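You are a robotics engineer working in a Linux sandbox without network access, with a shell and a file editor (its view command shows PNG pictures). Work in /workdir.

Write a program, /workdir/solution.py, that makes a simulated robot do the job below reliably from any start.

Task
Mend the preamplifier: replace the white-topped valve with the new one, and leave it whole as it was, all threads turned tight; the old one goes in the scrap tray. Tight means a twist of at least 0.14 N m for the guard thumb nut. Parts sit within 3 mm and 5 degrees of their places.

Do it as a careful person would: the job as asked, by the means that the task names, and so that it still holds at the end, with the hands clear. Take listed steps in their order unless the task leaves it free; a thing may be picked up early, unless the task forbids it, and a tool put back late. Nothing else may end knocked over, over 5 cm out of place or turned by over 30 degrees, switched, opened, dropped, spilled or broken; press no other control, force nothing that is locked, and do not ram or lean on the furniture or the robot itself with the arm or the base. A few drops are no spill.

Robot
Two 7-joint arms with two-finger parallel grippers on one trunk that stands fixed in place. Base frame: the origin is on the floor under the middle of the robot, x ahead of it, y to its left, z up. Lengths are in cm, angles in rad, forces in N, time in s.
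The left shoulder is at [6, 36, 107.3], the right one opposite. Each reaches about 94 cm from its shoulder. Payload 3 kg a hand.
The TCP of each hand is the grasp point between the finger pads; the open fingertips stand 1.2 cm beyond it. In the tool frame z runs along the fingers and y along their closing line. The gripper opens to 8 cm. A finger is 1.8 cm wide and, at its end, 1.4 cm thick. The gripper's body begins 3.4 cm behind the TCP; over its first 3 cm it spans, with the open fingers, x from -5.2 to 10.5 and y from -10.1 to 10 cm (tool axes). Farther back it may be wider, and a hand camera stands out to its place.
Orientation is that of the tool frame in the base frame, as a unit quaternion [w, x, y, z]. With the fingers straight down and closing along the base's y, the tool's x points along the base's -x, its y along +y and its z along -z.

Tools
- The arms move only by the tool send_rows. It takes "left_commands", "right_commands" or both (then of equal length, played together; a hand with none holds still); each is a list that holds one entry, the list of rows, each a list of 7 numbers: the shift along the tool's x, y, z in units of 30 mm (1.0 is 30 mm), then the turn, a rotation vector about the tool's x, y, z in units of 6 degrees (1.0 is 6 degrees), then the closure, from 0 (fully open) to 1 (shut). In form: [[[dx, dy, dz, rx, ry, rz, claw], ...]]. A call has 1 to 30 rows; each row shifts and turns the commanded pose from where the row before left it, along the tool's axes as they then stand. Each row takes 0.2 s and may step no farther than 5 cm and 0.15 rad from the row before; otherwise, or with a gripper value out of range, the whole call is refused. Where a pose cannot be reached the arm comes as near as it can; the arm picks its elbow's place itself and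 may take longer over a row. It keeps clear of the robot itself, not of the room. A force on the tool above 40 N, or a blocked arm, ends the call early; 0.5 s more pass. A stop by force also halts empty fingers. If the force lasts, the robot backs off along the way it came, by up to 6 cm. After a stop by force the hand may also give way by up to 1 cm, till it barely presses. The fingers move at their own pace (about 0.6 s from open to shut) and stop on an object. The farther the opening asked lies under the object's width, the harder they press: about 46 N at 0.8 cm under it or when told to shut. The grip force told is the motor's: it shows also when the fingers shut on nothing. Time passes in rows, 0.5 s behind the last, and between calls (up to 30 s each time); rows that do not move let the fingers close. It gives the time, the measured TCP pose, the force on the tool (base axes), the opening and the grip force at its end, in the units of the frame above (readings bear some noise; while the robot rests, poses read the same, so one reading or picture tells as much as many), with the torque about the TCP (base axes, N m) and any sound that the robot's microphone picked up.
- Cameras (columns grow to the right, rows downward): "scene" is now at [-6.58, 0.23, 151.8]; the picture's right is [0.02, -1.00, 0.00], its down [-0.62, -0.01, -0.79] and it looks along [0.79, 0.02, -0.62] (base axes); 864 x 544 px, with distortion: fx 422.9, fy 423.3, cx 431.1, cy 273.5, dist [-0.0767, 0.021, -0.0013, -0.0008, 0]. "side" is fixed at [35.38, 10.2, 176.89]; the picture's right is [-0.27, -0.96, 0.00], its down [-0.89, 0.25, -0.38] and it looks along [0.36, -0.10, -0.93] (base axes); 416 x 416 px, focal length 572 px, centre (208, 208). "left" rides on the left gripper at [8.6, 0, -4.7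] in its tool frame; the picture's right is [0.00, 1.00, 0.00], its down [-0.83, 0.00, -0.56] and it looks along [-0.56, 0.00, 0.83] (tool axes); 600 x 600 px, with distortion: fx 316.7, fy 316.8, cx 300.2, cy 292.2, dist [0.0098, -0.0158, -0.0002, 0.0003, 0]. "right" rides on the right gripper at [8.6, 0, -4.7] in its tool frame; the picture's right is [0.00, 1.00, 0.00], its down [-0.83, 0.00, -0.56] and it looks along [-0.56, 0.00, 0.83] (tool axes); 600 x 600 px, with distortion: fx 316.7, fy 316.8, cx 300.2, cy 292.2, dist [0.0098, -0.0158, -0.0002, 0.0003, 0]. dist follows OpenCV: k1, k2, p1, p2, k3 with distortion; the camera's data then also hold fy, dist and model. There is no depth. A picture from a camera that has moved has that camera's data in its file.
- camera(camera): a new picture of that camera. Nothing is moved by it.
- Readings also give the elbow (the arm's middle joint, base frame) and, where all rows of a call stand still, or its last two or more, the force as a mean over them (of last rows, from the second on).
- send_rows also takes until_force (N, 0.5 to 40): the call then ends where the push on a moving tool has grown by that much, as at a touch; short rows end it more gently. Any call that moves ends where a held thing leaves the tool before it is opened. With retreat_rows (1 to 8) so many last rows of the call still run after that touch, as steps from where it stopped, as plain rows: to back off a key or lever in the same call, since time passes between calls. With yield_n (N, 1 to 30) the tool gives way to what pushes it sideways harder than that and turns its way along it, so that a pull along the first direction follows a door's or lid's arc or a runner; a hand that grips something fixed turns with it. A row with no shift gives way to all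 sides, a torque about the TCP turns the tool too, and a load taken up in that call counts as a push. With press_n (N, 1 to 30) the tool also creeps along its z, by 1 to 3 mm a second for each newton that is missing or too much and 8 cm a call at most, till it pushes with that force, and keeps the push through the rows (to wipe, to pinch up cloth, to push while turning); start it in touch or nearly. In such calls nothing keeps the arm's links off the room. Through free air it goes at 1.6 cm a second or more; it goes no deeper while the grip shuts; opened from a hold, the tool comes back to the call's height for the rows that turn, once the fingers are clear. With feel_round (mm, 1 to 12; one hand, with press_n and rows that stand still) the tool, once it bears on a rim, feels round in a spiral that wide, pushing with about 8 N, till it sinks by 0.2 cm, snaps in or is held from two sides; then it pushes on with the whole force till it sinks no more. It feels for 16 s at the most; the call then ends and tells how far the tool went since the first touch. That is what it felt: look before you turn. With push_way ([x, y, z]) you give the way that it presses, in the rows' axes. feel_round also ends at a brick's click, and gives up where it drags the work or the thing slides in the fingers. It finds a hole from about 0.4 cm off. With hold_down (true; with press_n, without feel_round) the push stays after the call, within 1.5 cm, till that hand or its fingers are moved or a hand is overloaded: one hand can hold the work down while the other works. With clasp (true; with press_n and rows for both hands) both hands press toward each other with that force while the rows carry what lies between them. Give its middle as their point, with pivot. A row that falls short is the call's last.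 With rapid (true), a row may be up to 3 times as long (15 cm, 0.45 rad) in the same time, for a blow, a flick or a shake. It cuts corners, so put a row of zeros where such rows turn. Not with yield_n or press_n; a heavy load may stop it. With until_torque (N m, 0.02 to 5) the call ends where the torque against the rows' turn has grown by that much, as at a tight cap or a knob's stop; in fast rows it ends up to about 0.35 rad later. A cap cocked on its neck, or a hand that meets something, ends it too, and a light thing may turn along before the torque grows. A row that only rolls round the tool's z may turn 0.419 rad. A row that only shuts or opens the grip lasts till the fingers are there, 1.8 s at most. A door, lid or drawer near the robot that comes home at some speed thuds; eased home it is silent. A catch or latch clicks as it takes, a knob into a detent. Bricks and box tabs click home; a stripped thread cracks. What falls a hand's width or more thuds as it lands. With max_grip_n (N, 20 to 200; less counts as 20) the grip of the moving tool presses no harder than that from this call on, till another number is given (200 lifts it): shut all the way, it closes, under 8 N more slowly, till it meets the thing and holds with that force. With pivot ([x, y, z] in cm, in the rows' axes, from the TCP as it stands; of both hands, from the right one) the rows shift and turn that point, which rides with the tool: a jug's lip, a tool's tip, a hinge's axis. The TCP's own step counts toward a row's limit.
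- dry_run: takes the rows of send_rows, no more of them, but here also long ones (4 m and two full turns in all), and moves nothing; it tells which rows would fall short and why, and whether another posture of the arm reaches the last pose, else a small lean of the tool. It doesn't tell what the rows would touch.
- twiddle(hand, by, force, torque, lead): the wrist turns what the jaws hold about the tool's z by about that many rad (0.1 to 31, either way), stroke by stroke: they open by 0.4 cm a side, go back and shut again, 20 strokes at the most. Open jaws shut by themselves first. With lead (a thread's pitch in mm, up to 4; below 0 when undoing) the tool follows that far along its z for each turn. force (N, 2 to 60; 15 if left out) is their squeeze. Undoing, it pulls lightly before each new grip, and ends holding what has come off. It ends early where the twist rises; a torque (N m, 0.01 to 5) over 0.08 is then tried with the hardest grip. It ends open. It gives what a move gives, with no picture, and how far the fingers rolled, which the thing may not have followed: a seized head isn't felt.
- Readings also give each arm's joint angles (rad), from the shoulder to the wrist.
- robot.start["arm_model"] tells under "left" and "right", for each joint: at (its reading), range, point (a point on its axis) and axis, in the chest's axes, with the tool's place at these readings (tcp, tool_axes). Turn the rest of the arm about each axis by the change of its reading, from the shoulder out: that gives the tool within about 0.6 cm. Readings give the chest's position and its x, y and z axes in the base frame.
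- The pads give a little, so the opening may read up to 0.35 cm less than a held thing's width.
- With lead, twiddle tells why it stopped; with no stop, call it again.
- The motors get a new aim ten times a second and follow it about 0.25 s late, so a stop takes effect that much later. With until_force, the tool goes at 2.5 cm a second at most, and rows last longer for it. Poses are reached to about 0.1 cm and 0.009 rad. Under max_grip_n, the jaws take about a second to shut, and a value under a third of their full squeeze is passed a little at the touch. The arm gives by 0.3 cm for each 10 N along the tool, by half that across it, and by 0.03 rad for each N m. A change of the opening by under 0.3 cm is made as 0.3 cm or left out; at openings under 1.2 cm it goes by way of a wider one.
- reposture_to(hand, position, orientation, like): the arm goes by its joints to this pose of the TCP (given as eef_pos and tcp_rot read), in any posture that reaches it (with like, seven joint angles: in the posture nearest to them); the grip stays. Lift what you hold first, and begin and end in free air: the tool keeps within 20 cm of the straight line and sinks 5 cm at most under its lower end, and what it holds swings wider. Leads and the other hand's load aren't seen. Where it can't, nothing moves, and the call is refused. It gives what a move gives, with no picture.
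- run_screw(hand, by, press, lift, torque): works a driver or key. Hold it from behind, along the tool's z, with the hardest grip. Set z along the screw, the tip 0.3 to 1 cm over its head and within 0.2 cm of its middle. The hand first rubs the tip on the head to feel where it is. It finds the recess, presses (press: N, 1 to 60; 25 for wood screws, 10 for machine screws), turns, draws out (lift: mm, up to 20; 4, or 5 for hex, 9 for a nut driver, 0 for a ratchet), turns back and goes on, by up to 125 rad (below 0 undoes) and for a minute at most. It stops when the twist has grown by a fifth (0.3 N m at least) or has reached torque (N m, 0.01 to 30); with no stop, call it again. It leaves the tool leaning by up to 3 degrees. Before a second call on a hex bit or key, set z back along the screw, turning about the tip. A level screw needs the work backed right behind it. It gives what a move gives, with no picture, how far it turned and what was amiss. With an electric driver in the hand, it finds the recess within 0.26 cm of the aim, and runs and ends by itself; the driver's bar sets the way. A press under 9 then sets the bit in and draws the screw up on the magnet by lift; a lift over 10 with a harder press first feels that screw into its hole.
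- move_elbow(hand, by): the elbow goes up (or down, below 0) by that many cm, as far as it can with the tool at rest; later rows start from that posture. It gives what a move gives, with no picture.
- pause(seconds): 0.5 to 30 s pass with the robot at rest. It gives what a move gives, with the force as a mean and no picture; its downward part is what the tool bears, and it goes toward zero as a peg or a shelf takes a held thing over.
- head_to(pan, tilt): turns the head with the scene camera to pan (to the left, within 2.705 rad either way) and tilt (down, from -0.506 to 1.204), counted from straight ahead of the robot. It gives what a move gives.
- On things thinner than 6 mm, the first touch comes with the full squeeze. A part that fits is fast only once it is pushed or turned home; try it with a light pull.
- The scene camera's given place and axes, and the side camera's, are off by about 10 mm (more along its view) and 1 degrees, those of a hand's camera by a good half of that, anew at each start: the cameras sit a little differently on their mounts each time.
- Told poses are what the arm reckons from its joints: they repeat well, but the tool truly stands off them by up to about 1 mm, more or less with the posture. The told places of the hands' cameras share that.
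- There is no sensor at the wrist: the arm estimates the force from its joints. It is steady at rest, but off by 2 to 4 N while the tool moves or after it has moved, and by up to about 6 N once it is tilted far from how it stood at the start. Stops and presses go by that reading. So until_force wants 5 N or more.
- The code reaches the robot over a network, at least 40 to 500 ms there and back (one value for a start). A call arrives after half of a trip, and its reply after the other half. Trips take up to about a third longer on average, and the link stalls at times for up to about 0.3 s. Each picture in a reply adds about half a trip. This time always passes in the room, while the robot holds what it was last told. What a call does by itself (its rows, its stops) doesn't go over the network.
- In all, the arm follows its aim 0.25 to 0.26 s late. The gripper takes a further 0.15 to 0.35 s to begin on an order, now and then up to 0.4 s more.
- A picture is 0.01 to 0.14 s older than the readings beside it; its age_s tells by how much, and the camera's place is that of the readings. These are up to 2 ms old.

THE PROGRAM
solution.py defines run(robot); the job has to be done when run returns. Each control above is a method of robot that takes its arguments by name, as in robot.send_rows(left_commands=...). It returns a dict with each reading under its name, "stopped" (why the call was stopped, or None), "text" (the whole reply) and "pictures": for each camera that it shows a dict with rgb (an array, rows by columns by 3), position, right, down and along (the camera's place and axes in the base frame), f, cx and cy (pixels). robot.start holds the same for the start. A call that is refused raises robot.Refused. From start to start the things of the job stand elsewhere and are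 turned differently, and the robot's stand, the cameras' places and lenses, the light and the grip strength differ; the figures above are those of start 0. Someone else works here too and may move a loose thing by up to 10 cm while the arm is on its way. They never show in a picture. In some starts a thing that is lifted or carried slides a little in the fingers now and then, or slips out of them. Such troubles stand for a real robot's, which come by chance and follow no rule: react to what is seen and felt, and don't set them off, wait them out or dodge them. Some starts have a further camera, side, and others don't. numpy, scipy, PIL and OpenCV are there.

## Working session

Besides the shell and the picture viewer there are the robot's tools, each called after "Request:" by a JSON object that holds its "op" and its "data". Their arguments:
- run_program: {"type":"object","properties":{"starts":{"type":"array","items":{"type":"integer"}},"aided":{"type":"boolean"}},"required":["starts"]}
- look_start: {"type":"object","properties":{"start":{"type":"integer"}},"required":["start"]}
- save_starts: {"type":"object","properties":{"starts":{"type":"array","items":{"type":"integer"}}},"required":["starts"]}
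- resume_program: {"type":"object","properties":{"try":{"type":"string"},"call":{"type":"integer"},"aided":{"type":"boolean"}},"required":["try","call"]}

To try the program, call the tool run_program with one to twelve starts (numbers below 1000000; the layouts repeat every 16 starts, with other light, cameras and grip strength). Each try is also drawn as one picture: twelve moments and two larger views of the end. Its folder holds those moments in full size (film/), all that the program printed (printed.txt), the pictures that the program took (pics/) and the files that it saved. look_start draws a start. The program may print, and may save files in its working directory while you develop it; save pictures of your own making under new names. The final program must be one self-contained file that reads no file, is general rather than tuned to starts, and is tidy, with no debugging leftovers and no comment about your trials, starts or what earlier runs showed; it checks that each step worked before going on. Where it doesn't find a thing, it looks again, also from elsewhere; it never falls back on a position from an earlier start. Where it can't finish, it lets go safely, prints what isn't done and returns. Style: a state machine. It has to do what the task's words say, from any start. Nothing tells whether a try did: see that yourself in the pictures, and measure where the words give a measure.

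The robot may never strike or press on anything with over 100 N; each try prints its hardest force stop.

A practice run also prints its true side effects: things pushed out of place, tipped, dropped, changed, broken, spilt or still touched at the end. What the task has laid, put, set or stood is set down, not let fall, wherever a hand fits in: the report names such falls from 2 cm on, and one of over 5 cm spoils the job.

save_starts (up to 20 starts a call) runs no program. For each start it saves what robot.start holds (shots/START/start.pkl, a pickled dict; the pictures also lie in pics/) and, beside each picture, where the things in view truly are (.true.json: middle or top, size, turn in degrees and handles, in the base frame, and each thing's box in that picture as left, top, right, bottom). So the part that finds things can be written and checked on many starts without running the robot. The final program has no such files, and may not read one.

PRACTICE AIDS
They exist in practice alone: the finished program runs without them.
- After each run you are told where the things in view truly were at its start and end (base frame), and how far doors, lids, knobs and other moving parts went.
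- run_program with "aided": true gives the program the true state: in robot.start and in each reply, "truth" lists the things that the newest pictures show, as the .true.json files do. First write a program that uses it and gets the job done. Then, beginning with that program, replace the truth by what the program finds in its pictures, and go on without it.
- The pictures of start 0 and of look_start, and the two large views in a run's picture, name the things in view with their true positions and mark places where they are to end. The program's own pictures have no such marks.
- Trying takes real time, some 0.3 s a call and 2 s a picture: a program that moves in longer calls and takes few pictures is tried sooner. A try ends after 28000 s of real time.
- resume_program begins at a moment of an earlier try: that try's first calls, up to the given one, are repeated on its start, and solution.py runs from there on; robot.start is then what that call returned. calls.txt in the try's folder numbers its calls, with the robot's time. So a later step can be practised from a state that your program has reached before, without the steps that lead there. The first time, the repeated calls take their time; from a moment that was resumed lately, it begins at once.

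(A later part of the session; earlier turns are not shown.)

View /tmp/a.png

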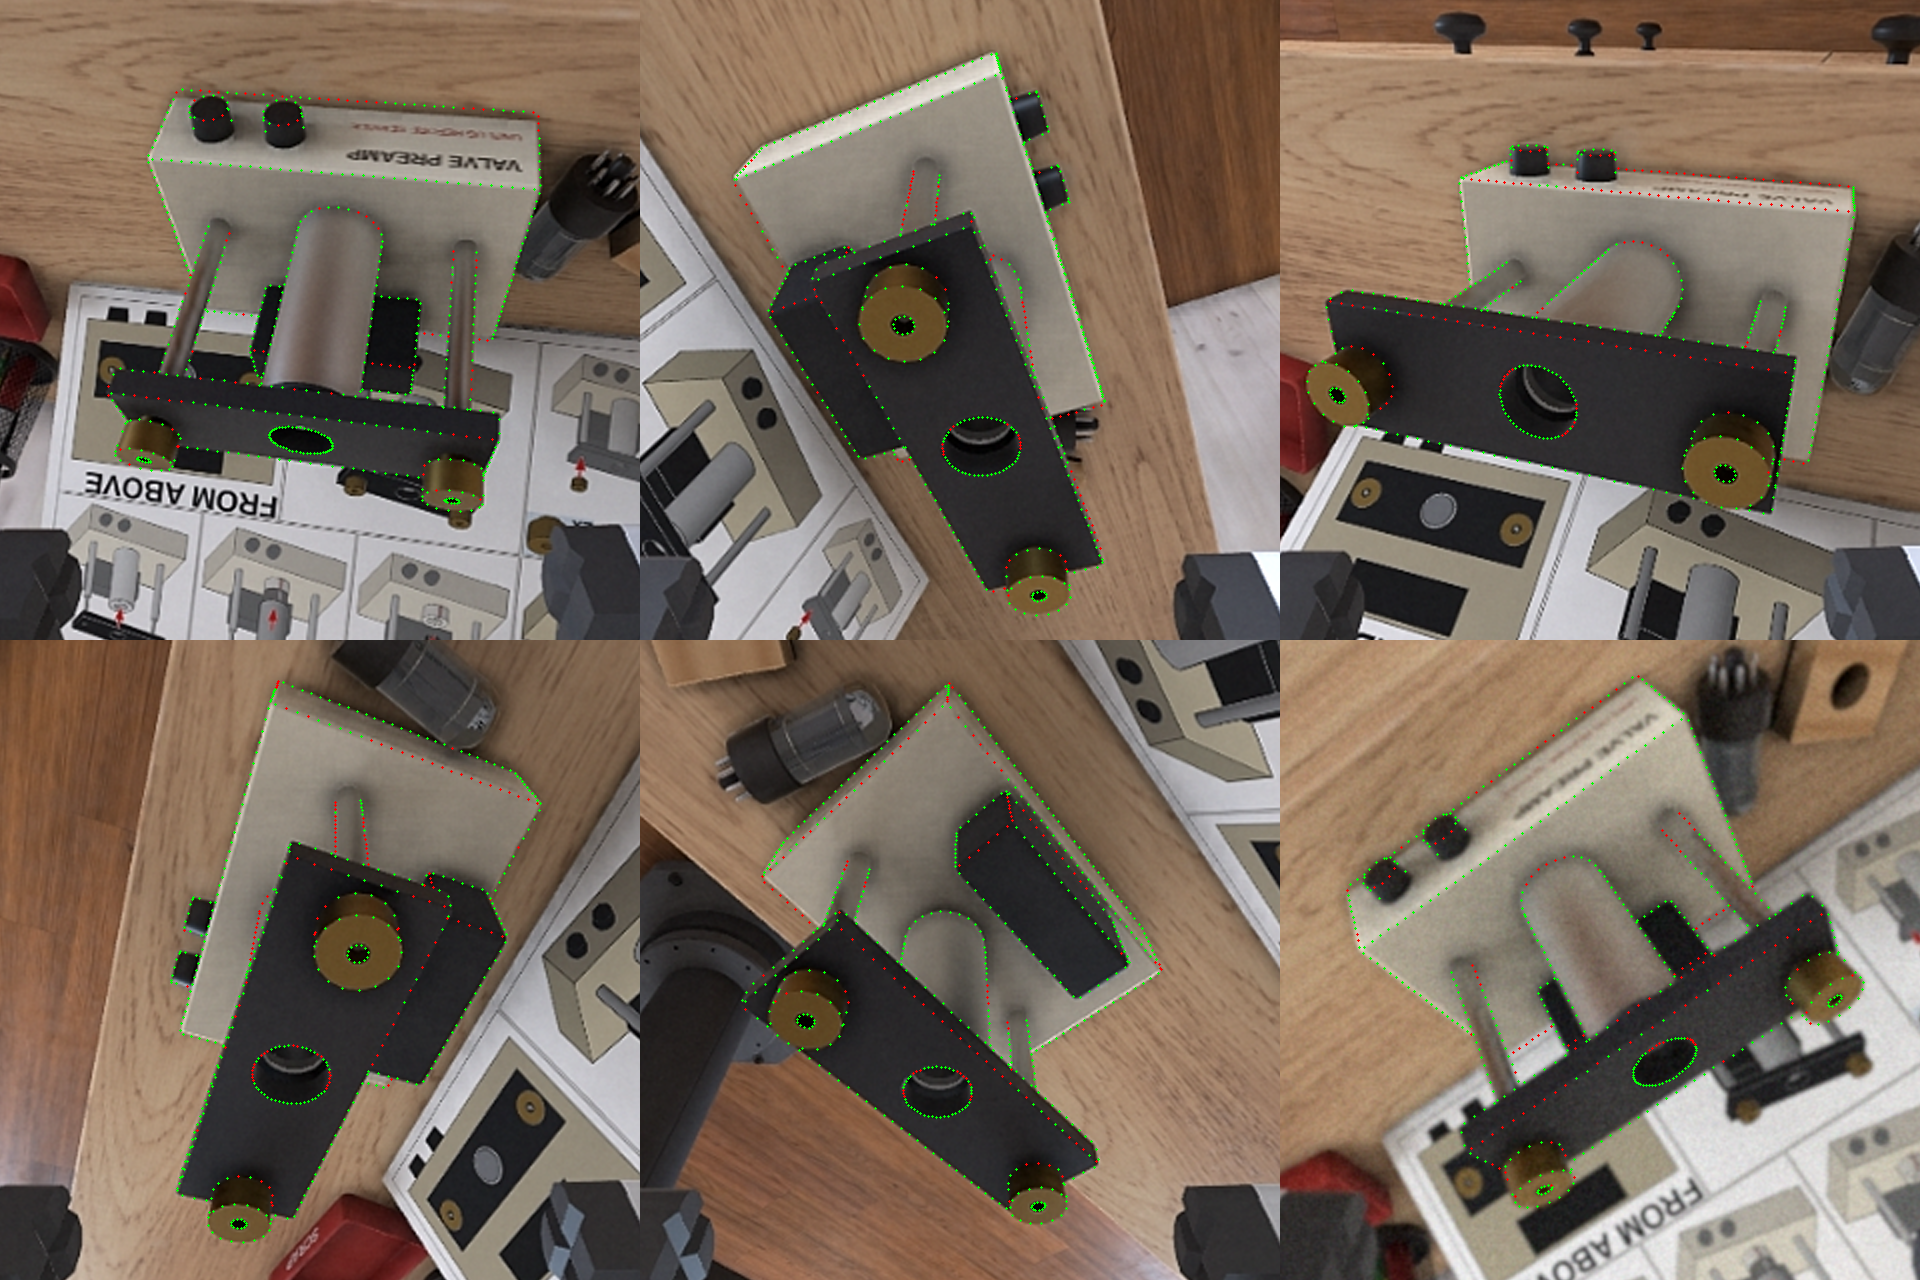

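```bash
cd /workdir; ls; ls src dev; wc -l src/* dev/*.py
```

```text
dev
pics
runs
shots
solution.py
src
start0
summ.py
dev:
ds.py
geo_fit.py
kin.py
lib0.py
mont.py
v.py
vis.py
x.py

src:
00_head.py
10_geometry.py
15_parts.py
20_vision.py
30_arm.py
    6 src/00_head.py
  197 src/10_geometry.py
   11 src/15_parts.py
  138 src/20_vision.py
  122 src/30_arm.py
   50 dev/ds.py
   60 dev/geo_fit.py
   39 dev/kin.py
   72 dev/lib0.py
   15 dev/mont.py
    2 dev/v.py
   22 dev/vis.py
   22 dev/x.py
  756 total
```

```bash
cd /workdir; cat src/00_head.py src/10_geometry.py src/15_parts.py
```

```text
import itertools

import cv2
import numpy as np
from scipy.spatial.transform import Rotation

# ---------------------------------------------------------------- geometry (cm; poses are 4 x 4)

EX, EY, EZ = np.eye(3)


def unit(v):
    return v / np.maximum(np.linalg.norm(v, axis=-1, keepdims=True), 1e-12)


def pose(p=(0, 0, 0), R=np.eye(3)):
    T = np.eye(4)
    T[:3, :3], T[:3, 3] = R, p
    return T


def frame(p, x, y, z):
    """The pose with these axes, squared up."""
    u, _, v = np.linalg.svd(np.array([x, y, z], float).T)
    return pose(p, u @ v)


def shift(x=0.0, y=0.0, z=0.0):
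    return pose((x, y, z))


def turn(axis, degrees):
    return pose(R=cv2.Rodrigues(np.asarray(axis, float) * np.radians(degrees))[0])


def twist(v):
    """The pose for six numbers: a shift and a rotation vector."""
    return pose(v[:3], cv2.Rodrigues(np.asarray(v[3:], float))[0])


def rotvec(R):
    return Rotation.from_matrix(R[:3, :3]).as_rotvec()


def inv(T):
    return pose(-T[:3, :3].T @ T[:3, 3], T[:3, :3].T)


def carry(T, P):
    return np.asarray(P, float) @ T[:3, :3].T + T[:3, 3]


def heading(v):
    return float(np.degrees(np.arctan2(v[1], v[0])))


def wrap(degrees):
    return (degrees + 180.0) % 360.0 - 180.0


def between(a, b):
    """The angle between two directions, in degrees."""
    return float(np.degrees(np.arccos(np.clip(unit(a) @ unit(b), -1, 1))))


def apart(A, B):
    """How far two poses differ: (cm, degrees)."""
    D = inv(A) @ B
    return float(np.linalg.norm(D[:3, 3])), float(np.degrees(np.linalg.norm(rotvec(D))))


def raised(T, dz):
    return shift(z=dz) @ T


def stroke(a, b, step):
    """Points and tangents along a straight edge."""
    a, b = np.asarray(a, float), np.asarray(b, float)
    n = max(2, int(np.linalg.norm(b - a) / step))
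    return a + np.outer((np.arange(n) + 0.5) / n, b - a), np.tile(unit(b - a), (n, 1))


def circle(centre, r, step):
    """Points and tangents round a circle about z."""
    t = np.linspace(0, 2 * np.pi, max(12, int(2 * np.pi * r / step)), endpoint=False)
    return (np.asarray(centre, float) + r * np.stack([np.cos(t), np.sin(t), 0 * t], 1),
            np.stack([-np.sin(t), np.cos(t), 0 * t], 1))


class Box:
    """A block between two corners. Its edges count as outline unless it is plain."""

    def __init__(self, lo, hi, plain=False):
        self.lo, self.hi = np.minimum(lo, hi).astype(float), np.maximum(lo, hi).astype(float)
        self.plain = plain

    def outline(self, eye, step):
        edges, ends = [], (self.lo, self.hi)
        for k in range(0 if self.plain else 3):
            i, j = (k + 1) % 3, (k + 2) % 3
            for si, sj in itertools.product((0, 1), repeat=2):
                if (eye[i] - ends[si][i]) * (si - 0.5) > 0 or (eye[j] - ends[sj][j]) * (sj - 0.5) > 0:
                    a, b = self.lo.copy(), self.hi.copy()
                    a[i] = b[i] = ends[si][i]
                    a[j] = b[j] = ends[sj][j]
                    edges.append(stroke(a, b, step))
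        return edges

    def hides(self, eye, P):
        d = P - eye
        d = np.where(np.abs(d) < 1e-9, 1e-9, d)
        t0, t1 = (self.lo + 0.03 - eye) / d, (self.hi - 0.03 - eye) / d
        return np.maximum(np.minimum(t0, t1).max(-1), 0) < np.minimum(np.maximum(t0, t1).min(-1), 1)

    def distance(self, P):
        q = np.maximum(self.lo - P, P - self.hi)
        return np.linalg.norm(np.maximum(q, 0), axis=-1) + np.minimum(q.max(-1), 0)

    def skin(self, step):
        ticks = [np.linspace(a, b, 2 + int((b - a) / step)) for a, b in zip(self.lo, self.hi)]
        P = np.stack(np.meshgrid(*ticks), -1).reshape(-1, 3)
        return P[self.distance(P) > -1e-6]


class Round:
    """An upright cylinder or cone from z0 to z1; `rims` tells which of its two rims show as edges."""

    def __init__(self, r, z0, z1, x=0.0, y=0.0, r1=None, rims=(True, True), plain=False):
        self.r0, self.r1, self.z0, self.z1 = r, r if r1 is None else r1, z0, z1
        self.xy, self.rims, self.plain = np.array([x, y], float), rims, plain

    def outline(self, eye, step):
        if self.plain:
            return []
        ends = ((self.r0, self.z0), (self.r1, self.z1))
        edges = [circle((*self.xy, z), r, step) for (r, z), shown in zip(ends, self.rims) if shown]
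        off = eye[:2] - self.xy
        at_eye = self.r0 + (self.r1 - self.r0) * (eye[2] - self.z0) / (self.z1 - self.z0)
        if abs(at_eye) < np.linalg.norm(off):
            for side in (-1, 1):
                t = np.arctan2(off[1], off[0]) + side * np.arccos(at_eye / np.linalg.norm(off))
                way = np.array([np.cos(t), np.sin(t)])
                edges.append(stroke(*[(*(self.xy + r * way), z) for r, z in ends], step))
        return edges

    def hides(self, eye, P):
        d, off = P - eye, eye[:2] - self.xy
        a, b = np.maximum((d[..., :2] ** 2).sum(-1), 1e-9), d[..., :2] @ off
        disc = b * b - a * (off @ off - (min(self.r0, self.r1) - 0.03) ** 2)
        root = np.sqrt(np.maximum(disc, 0))
        dz = np.where(np.abs(d[..., 2]) < 1e-9, 1e-9, d[..., 2])
        t0, t1 = (self.z0 + 0.02 - eye[2]) / dz, (self.z1 - 0.02 - eye[2]) / dz
        enter = np.maximum(np.maximum((-b - root) / a, np.minimum(t0, t1)), 0)
        return (disc > 0) & (enter < np.minimum(np.minimum((-b + root) / a, np.maximum(t0, t1)), 1))

    def distance(self, P):
        q = np.stack([np.linalg.norm(P[..., :2] - self.xy, axis=-1) - max(self.r0, self.r1),
                      np.maximum(self.z0 - P[..., 2], P[..., 2] - self.z1)], -1)
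        return np.linalg.norm(np.maximum(q, 0), axis=-1) + np.minimum(q.max(-1), 0)

    def skin(self, step):
        ups = np.linspace(0, 1, 2 + int((self.z1 - self.z0) / step))
        return np.vstack([circle((*self.xy, self.z0 + u * (self.z1 - self.z0)),
                                 self.r0 + u * (self.r1 - self.r0), step)[0] for u in ups])


class Hole:
    """The mouth of a hole in a face that looks up (+1) or down (-1); it is outline only."""

    def __init__(self, r, z, x=0.0, y=0.0, facing=1):
        self.r, self.centre, self.facing = r, np.array([x, y, z], float), facing

    def outline(self, eye, step):
        seen = self.facing * unit(eye - self.centre)[2] > 0.2
        return [circle(self.centre, self.r, step / 3)] if seen else []


def solids(shapes):
    return [s for s in shapes if not isinstance(s, Hole)]


def skin(shapes, step):
    return np.vstack([s.skin(step) for s in solids(shapes)])


def hidden(bodies, eye, P):
    """Which points the bodies, given as (shapes, pose), hide from the eye."""
    gone = np.zeros(P.shape[:-1], bool)
    for shapes, T in bodies:
        local_eye, local = carry(inv(T), eye), carry(inv(T), P)
        for s in solids(shapes):
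            gone |= s.hides(local_eye, local)
    return gone


def distance(bodies, P):
    """How far each point is from the nearest of the bodies."""
    least = np.full(P.shape[:-1], 99.0)
    for shapes, T in bodies:
        local = carry(inv(T), P)
        for s in solids(shapes):
            least = np.minimum(least, s.distance(local))
    return least
def hand_shapes(gap, grow=0.0, in_view=False):
    """The gripper and the wrist behind it, in the tool frame; or only what its own camera sees of them."""
    shapes = [Box((-2.6, -10.2, -6.0), (2.6, 10.2, -3.4))]
    for s in (-1, 1):
        shapes += [Box((-0.95 - grow, s * (gap / 2 - grow), -0.8), (0.95 + grow, s * (gap / 2 + 1.5 + grow), 1.2 + grow)),
                   Box((-1.1 - grow, s * (gap / 2 + 0.3), -3.4), (1.1 + grow, s * (gap / 2 + 2.7), -0.8))]
    if not in_view:
        shapes += [Box((-3.2, -10.3, -10.5), (3.2, 10.3, -6.0)), Box((-5.4, -1.8, -10.0), (-2.0, 1.8, -5.6)),
                   Box((6.8, -1.6, -7.0), (10.6, 1.6, -3.2)), Box((3.0, -1.0, -12.0), (9.0, 1.0, -6.5)),
                   Round(4.6, -14.0, -10.0), Round(5.6, -26.0, -14.0)]
    return shapes
```

```bash
cd /workdir; cat src/20_vision.py src/30_arm.py
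```

```text
# ---------------------------------------------------------------- seeing


class View:
    """A hand camera's picture, free of distortion, with the hand as it stood."""

    def __init__(self, picture, camera, hand, gap):
        self.K = np.array([[picture["f"], 0, picture["cx"]], [0, picture.get("fy", picture["f"]), picture["cy"]], [0, 0, 1]])
        self.size = picture["rgb"].shape[1::-1]
        maps = cv2.initUndistortRectifyMap(self.K, np.array(picture.get("dist", np.zeros(5)), float), None,
                                           self.K, self.size, cv2.CV_32FC1)
        self.rgb = cv2.remap(np.ascontiguousarray(picture["rgb"], np.float32), *maps, cv2.INTER_CUBIC,
                             borderMode=cv2.BORDER_REPLICATE).clip(0, 255)
        self.soft = cv2.GaussianBlur(self.rgb, (0, 0), 0.7)
        self.told = frame(*(picture[k] for k in ("position", "right", "down", "along")))
        self.camera, self.hand, self.gap = camera, hand, gap

    @property
    def eye(self):
        return self.told @ self.camera.fix

    def pixels(self, P):
        Q = carry(inv(self.eye), P)
        return Q[..., :2] / np.maximum(Q[..., 2:], 0.1) * self.K.diagonal()[:2] + self.K[:2, 2]

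    def rays(self, uv):
        xy = (uv - self.K[:2, 2]) / self.K.diagonal()[:2]
        return np.concatenate([xy, np.ones_like(xy[..., :1])], -1) @ self.eye[:3, :3].T

    def shows(self, P, bodies=(), border=3):
        """Which points are in the picture and hidden neither by the hand nor by the bodies."""
        uv = self.pixels(P)
        inside = (uv > border).all(-1) & (uv < np.array(self.size) - border).all(-1) & (carry(inv(self.eye), P)[..., 2] > 1)
        return inside & ~hidden([(hand_shapes(self.gap, 0.15, True), self.hand), *bodies], self.eye[:3, 3], P)

    def open_area(self, margin):
        """The pixels that the hand leaves free."""
        mask = np.ones(self.size[::-1], np.uint8)
        for s in hand_shapes(self.gap, 0.0, True):
            P = carry(self.hand, s.skin(1.0))
            P = P[carry(inv(self.eye), P)[:, 2] > 1.0]
            cv2.fillConvexPoly(mask, cv2.convexHull(self.pixels(P).round().astype(np.int32)), 0)
        return cv2.erode(mask, np.ones((2 * margin + 1,) * 2, np.uint8), borderValue=1)


def stereo(a, b):
    """The points that two views from side by side (a left of b) agree on."""
    base = b.eye[:3, 3] - a.eye[:3, 3]
    down = unit(np.cross(a.eye[:3, 2], base))
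    level = frame(a.eye[:3, 3], unit(base), down, np.cross(unit(base), down))
    warps = [a.K @ level[:3, :3].T @ v.eye[:3, :3] @ np.linalg.inv(v.K) for v in (a, b)]
    pad = lambda image: cv2.copyMakeBorder(image, 0, 0, 96, 0, cv2.BORDER_CONSTANT)
    left, right = (pad(cv2.warpPerspective(v.soft, H, a.size).astype(np.uint8))
                   for v, H in zip((a, b), warps))
    free = [cv2.warpPerspective(v.open_area(22), H, a.size, flags=cv2.INTER_NEAREST) for v, H in zip((a, b), warps)]
    matcher = cv2.StereoSGBM_create(0, 96, 7, P1=600, P2=4000, disp12MaxDiff=1, preFilterCap=31, uniquenessRatio=15,
                                    speckleWindowSize=150, speckleRange=1, mode=cv2.STEREO_SGBM_MODE_HH)
    disparity = matcher.compute(left, right)[:, 96:] / 16.0
    v, u = np.nonzero((disparity > 12) & (free[0] > 0))
    d = disparity[v, u]
    good = (u - d > 6) & (free[1][v, np.maximum(u - d, 0).astype(int)] > 0)
    depth = a.K[0, 0] * np.linalg.norm(base) / d
    Q = np.stack([(u - a.K[0, 2]) / a.K[0, 0], (v - a.K[1, 2]) / a.K[1, 1], np.ones_like(d)], 1) * depth[:, None]
    return carry(level, Q[good])


def edges_near(view, uv, normals, width):
    """For each pixel, how far along its normal the likeliest edge lies (px), and how strong that is."""
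    along = np.arange(-width - 1, width + 1.01, 0.5)
    sideways = normals[:, ::-1] * (-1, 1)
    profile = 0
    for off in (-1.5, 0, 1.5):
        at = (uv[:, None] + along[:, None] * normals[:, None] + off * sideways[:, None]).astype(np.float32)
        profile = profile + cv2.remap(view.soft, at[..., 0], at[..., 1], cv2.INTER_LINEAR) / 3
    slope, along = np.linalg.norm(profile[:, 2:] - profile[:, :-2], axis=2), along[1:-1]
    peak = (slope[:, 1:-1] >= slope[:, 2:]) & (slope[:, 1:-1] > slope[:, :-2])
    merit = np.where(peak, np.sqrt(slope[:, 1:-1]) * np.exp(-0.5 * (along[1:-1] / (0.6 * width)) ** 2), 0)
    k, row = merit.argmax(1) + 1, np.arange(len(uv))
    a, b, c = slope[row, k - 1], slope[row, k], slope[row, k + 1]
    found = merit.max(1) > 0
    return (along[k] + 0.25 * (a - c) / np.minimum(a - 2 * b + c, -1e-6)) * found, b * found


def compare(view, bodies, others, width):
    """Sets the bodies' outline against the picture.

    Gives the outline's visible points, how their pixels move across it when they move, and the edges near them.
    """
    eye, points, tangents = view.eye, [np.zeros((0, 3))], [np.zeros((0, 3))]
    for shapes, T in bodies:
        local = carry(inv(T), eye[:3, 3])
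        step = np.clip(np.linalg.norm(local - (0, 0, 4)) / 70, 0.12, 0.6)
        for shape in shapes:
            for P, D in shape.outline(local, step):
                points.append(carry(T, P))
                tangents.append(D @ T[:3, :3].T)
    P, D = np.vstack(points), np.vstack(tangents)
    seen = view.shows(P, [*bodies, *others], width + 3)
    P, D = P[seen], D[seen]
    if len(P) == 0:
        return P, P, np.zeros(0), np.zeros(0)
    uv, Q = view.pixels(P), carry(inv(eye), P)
    normals = unit(view.pixels(P + 0.01 * D) - uv)[:, ::-1] * (1, -1)
    g = normals * view.K.diagonal()[:2] / Q[:, 2:]
    gain = np.column_stack([g, -(g * Q[:, :2]).sum(1) / Q[:, 2]]) @ eye[:3, :3].T
    return (P, gain, *edges_near(view, uv, normals, width))


def fit(views, bodies, about, spread, others=(), widths=(10, 6, 4, 2.5, 2), camera=None):
    """Moves the bodies as one till their outline lies on the pictures' edges.

    They move in the frame `about`; `spread` gives the likely size of that move along and round each of its axes
    (cm, degrees; 0 forbids it). With `camera`, its place on the hand is corrected as well.
    Gives the move and the share of the outline that has an edge under it.
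    """
    spread = np.r_[spread[:3], np.radians(spread[3:]), np.r_[[0.7] * 3, [0.012] * 3] * (camera is not None)]
    total, start, support = np.zeros(12), np.eye(4) if camera is None else camera.fix, 0.0
    for width in widths:
        here = about @ twist(total[:6])
        move, rows = here @ inv(about), []
        for view in views:
            P, g, off, strength = compare(view, [(s, move @ T) for s, T in bodies], others, width)
            lever = [np.hstack([g @ F[:3, :3], np.cross(P - F[:3, 3], g) @ F[:3, :3]]) for F in (here, view.eye)]
            rows.append(np.column_stack([lever[0], -lever[1], off, strength]))
        rows = np.vstack(rows)
        if len(rows) < 12:
            return np.eye(4), 0.0
        J, off, trust = rows[:, :12] * spread, rows[:, 12], np.clip((rows[:, 13] - 4) / 10, 0, 1)
        before, left = total / np.maximum(spread, 1e-9), off * 0.4
        for _ in range(8):
            weight = trust / (1 + (left / max(0.45, width / 5)) ** 2) ** 2
            step = np.linalg.solve(J.T @ (J * weight[:, None]) + 4 * np.eye(12), J.T @ (weight * off) - 4 * before)
            left = off - J @ step
        total += step * spread
        if camera is not None:
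            camera.fix = start @ twist(total[6:])
        support = float(np.mean(trust * (np.abs(left) < 1.2)))
    return about @ twist(total[:6]) @ inv(about), support
# ---------------------------------------------------------------- the arms

DOWN = pose(R=np.diag([-1.0, 1.0, -1.0]))


class Trouble(Exception):
    """A step did not work out."""


def upright(p, yaw):
    """The hand at p with its fingers straight down; at yaw 0 its camera is on the robot's side."""
    return pose(p) @ turn(EZ, yaw) @ DOWN


def way(A, B, cm, degrees):
    """Poses in even steps from A (left out) to B."""
    far, round_ = apart(A, B)
    n, r = int(max(1, np.ceil(far / cm - 1e-6), np.ceil(round_ / degrees - 1e-6))), rotvec(inv(A) @ B)
    return [pose(A[:3, 3] + (B[:3, 3] - A[:3, 3]) * k / n, A[:3, :3] @ cv2.Rodrigues(r * k / n)[0])
            for k in range(1, n + 1)]


class Chain:
    """The kinematics of one arm, from the robot's own model of it."""

    def __init__(self, model, chest):
        self.rest = np.array(model["at"])
        self.low, self.high = np.array(model["range"]).T
        self.points, self.axes = carry(chest, model["point"]), unit(np.array(model["axis"]) @ chest[:3, :3].T)
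        self.tool = chest @ frame(model["tcp"], *model["tool_axes"])

    def forward(self, q):
        """The tool's pose, and a point and the direction of each joint's axis."""
        R, t, points, axes = np.eye(3), np.zeros(3), np.empty((7, 3)), np.empty((7, 3))
        for k, angle in enumerate(q - self.rest):
            points[k], axes[k] = R @ self.points[k] + t, R @ self.axes[k]
            R = R @ cv2.Rodrigues(self.axes[k] * angle)[0]
            t = points[k] - R @ self.points[k]
        return pose(t, R) @ self.tool, points, axes

    def solve(self, q, goal):
        for _ in range(12):
            T, points, axes = self.forward(q)
            miss = np.r_[(goal[:3, 3] - T[:3, 3]) / 30, cv2.Rodrigues(goal[:3, :3] @ T[:3, :3].T)[0].ravel()]
            if np.abs(miss).max() < 1e-3:
                return q
            J = np.vstack([np.cross(axes, T[:3, 3] - points).T / 30, axes.T])
            step = J.T @ np.linalg.solve(J @ J.T + 1e-4 * np.eye(6), miss)
            q = np.clip(q + step * min(1.0, 0.3 / np.abs(step).max()), self.low, self.high)
        return None

    def follow(self, q, goals):
        """The joints after straight moves through the goals, and the least room (rad) to a joint's end on the way."""
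        room = 9.0
        for goal in goals:
            for T in way(self.forward(q)[0], goal, 8.0, 15.0):
                q = self.solve(q, T)
                if q is None:
                    return None, -1.0
                room = min(room, np.minimum(q - self.low, self.high - q).min())
        return q, room


class Arm:
    """One arm with its hand and camera. `aim` is the commanded pose, `at` the measured one."""

    def __init__(self, robot, name, readings):
        self.robot, self.name, self.readings = robot, name, readings
        self.chain = Chain(readings["arm_model"][name], frame(readings["chest position"], *readings["chest axes"]))
        self.aim = self.at
        self.claw = 0.0 if self.gap > 7.8 else 1.0

    def reading(self, what):
        return np.array(self.readings[f"{self.name}_{what}"], float)

    @property
    def at(self):
        w, x, y, z = self.reading("tcp_rot")
        return pose(self.reading("eef_pos"), Rotation.from_quat([x, y, z, w]).as_matrix())

    @property
    def gap(self):
        return float(self.reading("finger_gap"))

    @property
    def joints(self):
        return self.reading("joint angles")

    def call(self, tool, **arguments):
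        reply = getattr(self.robot, tool)(**arguments)
        self.readings.update(reply)
        return reply

    def own(self, tool, **arguments):
        """One of the robot's own moves, which leaves the commanded pose where the hand is."""
        reply = self.call(tool, hand=self.name, **arguments)
        self.aim = self.at
        return reply

    def play(self, poses, **options):
        """One row for each pose. Tells why it stopped early, or None."""
        for first in range(0, len(poses), 30):
            rows = []
            for T in poses[first:first + 30]:
                step, self.aim = inv(self.aim) @ T, T
                rows.append([*(step[:3, 3] / 3).tolist(), *(np.degrees(rotvec(step)) / 6).tolist(), self.claw])
            reply = self.call("send_rows", **{f"{self.name}_commands": [rows]}, **options)
            if reply["stopped"] or "press_n" in options:
                self.aim = self.at
            if reply["stopped"]:
                return reply["stopped"]
        return None

    def move(self, *goals, cm=4.0, degrees=7.5, **options):
        poses = [self.aim]
        for goal in goals:
            poses += way(poses[-1], goal, cm, degrees)
        return self.play(poses[1:], **options)

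    def jaws(self, gap, **options):
        self.claw = float(np.clip(1 - gap / 8.0, 0, 1))
        self.play([self.aim], **options)
```

```bash
cd /workdir; cat dev/ds.py dev/v.py dev/x.py; cat /tmp/g2.py; cat solution.py
```

```text
# dataset access (dev only)
import glob,json,os
from PIL import Image
np.set_printoptions(suppress=True,precision=2,linewidth=170)
def pic(path):
    path=path.replace('.png','').replace('.json','')
    d=json.load(open(path+'.json')); d['rgb']=np.array(Image.open(path+'.png').convert('RGB')); return d
class Cam:
    def __init__(s): s.fix=np.eye(4)
def survey(n):
    d=glob.glob(f'/workdir/runs/01[678]_start{n}')[0]; D=json.load(open(d+'/data.json'))
    fs=sorted(f for f in glob.glob(d+'/pics/*.png') if '/000_' not in f); cams={'left':Cam(),'right':Cam()}; out={}
    for f,(tag,h,T,gap) in zip(fs,D['log']):
        out.setdefault(tag+(h[0] if tag=='cal' else ''),[]).append(View(pic(f),cams[h],np.array(T),gap))
    return out,D['seen'],cams
def save(ims,cols,f='/tmp/a.png'):
    h=max(i.shape[0] for i in ims); w=max(i.shape[1] for i in ims); W=np.zeros((h*((len(ims)+cols-1)//cols),w*cols,3),np.uint8)
    for k,i in enumerate(ims): W[k//cols*h:k//cols*h+i.shape[0],k%cols*w:k%cols*w+i.shape[1]]=i if i.ndim==3 else i[...,None]
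    Image.fromarray(W).save(f)
def draw(v,bodies,others=(),s=1,crop=None,w=2.5,gain=1.3):
    P,g,off,st=compare(v,bodies,others,w); im=cv2.resize(np.clip(v.rgb*gain,0,255).astype(np.uint8),None,fx=s,fy=s,interpolation=cv2.INTER_CUBIC)
    for p,o,k in zip(v.pixels(P),off,st): cv2.circle(im,tuple(np.round((p+.5)*s-.5).astype(int).tolist()),1,(0,255,0) if abs(o)<1 and k>6 else (255,0,0),-1)
    if crop is not None and np.ndim(crop)==0:
        c=np.clip(v.pixels(P).mean(0),crop/2,600-crop/2).astype(int) if len(P) else np.array([300,300]); crop=(*(c-crop//2),*(c+crop//2))
    return im if crop is None else im[int(crop[1]*s):int(crop[3]*s),int(crop[0]*s):int(crop[2]*s)]
def dimfit(cases,par,free,widths=(3,2,2),damp=5):
    """cases: [(view, par->bodies, others)]; numeric fit of shape parameters"""
    for w in widths:
        Js=[];rs=[];ws=[]
        for v,f,others in cases:
            def pts(p):
                out=[]
                for sh,T in f(p):
                    loc=carry(inv(T),v.eye[:3,3])
                    for s in sh:
                        for P,D in s.outline(loc,.3): out.append((carry(T,P),D@T[:3,:3].T))
                return out
            A=pts(par); P=np.vstack([a[0] for a in A]); D=np.vstack([a[1] for a in A]); ok=v.shows(P,[*f(par),*others],6)
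            if ok.sum()<3: continue
            uv=v.pixels(P[ok]); n=unit(v.pixels(P[ok]+.01*D[ok])-uv)[:,::-1]*(1,-1); off,st=edges_near(v,uv,n,w); J=[]
            for k in free:
                B=pts({**par,k:par[k]+1e-5}); P2=np.vstack([b[0] if a[0].shape==b[0].shape else a[0] for a,b in zip(A,B)])
                J.append(((v.pixels(P2[ok])-uv)*n).sum(1)/1e-5)
            Js.append(np.array(J).T); rs.append(off); ws.append(np.clip((st-4)/10,0,1))
        J=np.vstack(Js);r=np.concatenate(rs);w0=np.concatenate(ws);x=np.zeros(len(free))
        for it in range(8):
            W=w0/(1+((r-J@x)*(1 if it else .4)/max(.45,w/5))**2)**2
            x=np.linalg.solve(J.T@(J*W[:,None])+np.eye(len(free))*damp,J.T@(W*r))
        for k,d in zip(free,x): par[k]+=d
    return np.median(np.abs(r-J@x)[w0>.5])
for f in ('00_head','10_geometry','15_parts','20_vision','30_arm'): exec(open(f'/workdir/src/{f}.py').read())
exec(open('/workdir/dev/ds.py').read())
# experiment helpers
for f in ('00_head','10_geometry','30_arm'): exec(open(f'/workdir/src/{f}.py').read())
np.set_printoptions(suppress=True,precision=2,linewidth=170)
def arms(robot):
    rd=dict(robot.start)
    if 'arm_model' not in rd:
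        import pickle; rd['arm_model']=pickle.load(open('/workdir/shots/0/start.pkl','rb'))['arm_model']
    return Arm(robot,'left',rd),Arm(robot,'right',rd)
def extra(a): return [l[:260] for l in a.readings['text'].split('\n') if not l.startswith(('left_','right_','chest','head','time_s','truth','left joints','right joints'))]
def show(a,tag):
    print(f"[{tag}] {a.name[0]} t={a.readings['time_s']} p={a.at[:3,3]} err={np.array(apart(a.at,a.aim))} F={a.reading('ft_force')} gap={a.gap} q={a.joints}",extra(a))
def go(a,tag,*g,**k):
    q,m=a.chain.follow(a.joints,g); s=a.move(*g,**k); show(a,tag)
    if q is None or np.abs(q-a.joints).max()>.1: print('      predicted',q,round(m,2))
    return s
def cam(a,c=None): return a.call('camera',camera=c or a.name)['pictures'][c or a.name]
def tr(a,name):
    r=[t for t in a.readings.get('truth',[]) if t['name']==name and 'centre' in t]
    return r[0] if r else None
def ptr(a,*names):
    for n in names:
        t=tr(a,n); print('    T',n,t and (t['centre'],t['yaw'],t['tilt']))
exec(open('/workdir/dev/v.py').read())
import time,pickle
par=dict(cx0=-3.8,cx1=7.2,cy=8,ch=4.4,tx0=4.24,tx1=6.8,ty=3.94,th=8.5,pr=.5,plx=2.2,ply=6.8,plh=1.2,plb=13.4,plt=14.4,nr=1.04,nb=14.8,nt=15.9,nh=.27,shr=1.92,ky0=-3.2,ky1=-5.8,kz=2.2,kr=.9,kx=4.9,cb=0.)
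K=turn(EY,-90)
def amp(p,T): return [([Box((p['cx0'],-p['cy'],p['cb']),(p['cx1'],p['cy'],p['ch'])),Box((p['tx0'],-p['ty'],p['ch']),(p['tx1'],p['ty'],p['th'])),Box((-p['plx'],-p['ply'],p['plb']),(p['plx'],p['ply'],p['plt'])),Hole(p['plh'],p['plt']),Round(p['shr'],p['ch'],13.1,rims=(1,0))]+[s for y in(-5.6,5.6) for s in(Round(p['pr'],p['ch'],13.4,y=y,rims=(0,0)),Round(p['nr'],p['nb'],p['nt'],y=y),Hole(p['nh'],p['nt'],y=y))],T),([Round(p['kr'],3.8,p['kx'],x=p['kz'],y=p[k],rims=(0,1)) for k in('ky0','ky1')],T@K)]
S={}
for n in range(16,32):
    V,seen,cams=survey(n); S[n]=(V,seen,cams,{h:shift(*seen['valve shield']['centre'][:2],80) for h in 'lr'})
def calib(first):
    for n,(V,seen,cams,Ts) in S.items():
        out=[]
        for h,name in(('l','left'),('r','right')):
            vs=V['cal'+h]; T=Ts[h]
            M,sup=fit(vs,amp(par,T),T,(2,2,2,0,0,3),widths=(20,16,12,9,6,4,3,2,2) if first else (3,2,2),camera=cams[name]); Ts[h]=M@T
            e=Ts[h][:3,3]-(*seen['valve shield']['centre'][:2],80); out.append(f"{h} sup {sup:.2f} err {e} yaw {heading(Ts[h][:3,0]):.2f} fix {cams[name].fix[:3,3]} {np.degrees(rotvec(cams[name].fix))}")
        if first is not None: print(n,*out)
calib(True)
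for it in range(3):
    cases=[(v,(lambda p,T=Ts[h]:amp(p,T)),()) for n,(V,seen,cams,Ts) in S.items() if n%2==it%2 for h in 'lr' for v in V['cal'+h]]
    if it==0: dimfit(cases[:40],par,['ky0','ky1','kz','kr','kx'],(10,6,4))
    print(dimfit(cases,par,[k for k in par if k not in('plt',)],(3,2)),{k:round(float(v),2) for k,v in par.items()})
    calib(None if it<2 else False)
pickle.dump({n:({h:c.fix for h,c in s[2].items()},s[3]) for n,s in S.items()},open('/tmp/cal.pkl','wb'))
V,seen,cams,Ts=S[22]; save([draw(v,amp(par,Ts['l']),s=2,crop=320) for v in V['call']]+[draw(V['calr'][0],amp(par,Ts['r']),s=2,crop=320)],3)
exec(open('/workdir/dev/x.py').read())
import json
MOUNT=frame((8.55,0,-4.7),(0,1,0),(-.8275,0,-.5615),(-.5615,0,.8275))
def gaze(a,target,yaw,d,lean=0,side=0):
    R=turn(EZ,yaw)@DOWN
    out=heading(np.array(target)-a.chain.points[0])
    R=turn(EZ,out)@turn(EY,-lean)@turn(EX,side)@turn(EZ,-out)@R
    return pose(target)@R@pose(-(MOUNT@[0,0,d,1])[:3])
def run(robot):
    L,R=arms(robot); seen={}; log=[]
    def snap(a,tag):
        a.play([a.aim]); cam(a); log.append((tag,a.name,a.at.tolist(),a.gap))
        for t in a.readings['truth']:
            if 'centre' in t: seen[t['name']]=t
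    def pair(a,T,tag):
        a.move(T@shift(y=-2.5)); snap(a,tag); a.move(T@shift(y=2.5)); snap(a,tag)
    R.move(upright((48,-36,118),0))
    pair(L,pose((50,18,120))@turn(EY,-15)@DOWN,'first')
    s=np.array(seen['valve shield']['centre']); s[2]=80; c=s+(1,0,9)
    pair(L,pose(s+(-9,27,28))@turn(EY,-10)@DOWN,'left')
    for yaw,d,lean,side in((0,26,25,0),(70,23,0,0),(0,22,0,-20),(-70,23,0,0),(-130,25,0,0)):
        for more in(0,12,24,36):
            G=gaze(L,c,yaw,d,lean+more,side)
            if L.chain.follow(L.joints,[G])[1]>.2: L.move(G); snap(L,'cal'); break
        else: print('no',yaw)
    L.move(upright((55,25,115),-40),upright((48,34,118),0))
    pair(R,pose(s+(-9,-26,28))@turn(EY,-10)@DOWN,'right')
    for yaw,d,lean,side in((-30,26,25,0),(30,23,0,20),(90,23,0,0),(140,25,0,0)):
        for more in(0,12,24,36):
            G=gaze(R,c,yaw,d,lean+more,side)
            if R.chain.follow(R.joints,[G])[1]>.2: R.move(G); snap(R,'cal'); break
        else: print('no R',yaw)
    json.dump(dict(seen=seen,log=log),open('data.json','w'))
```

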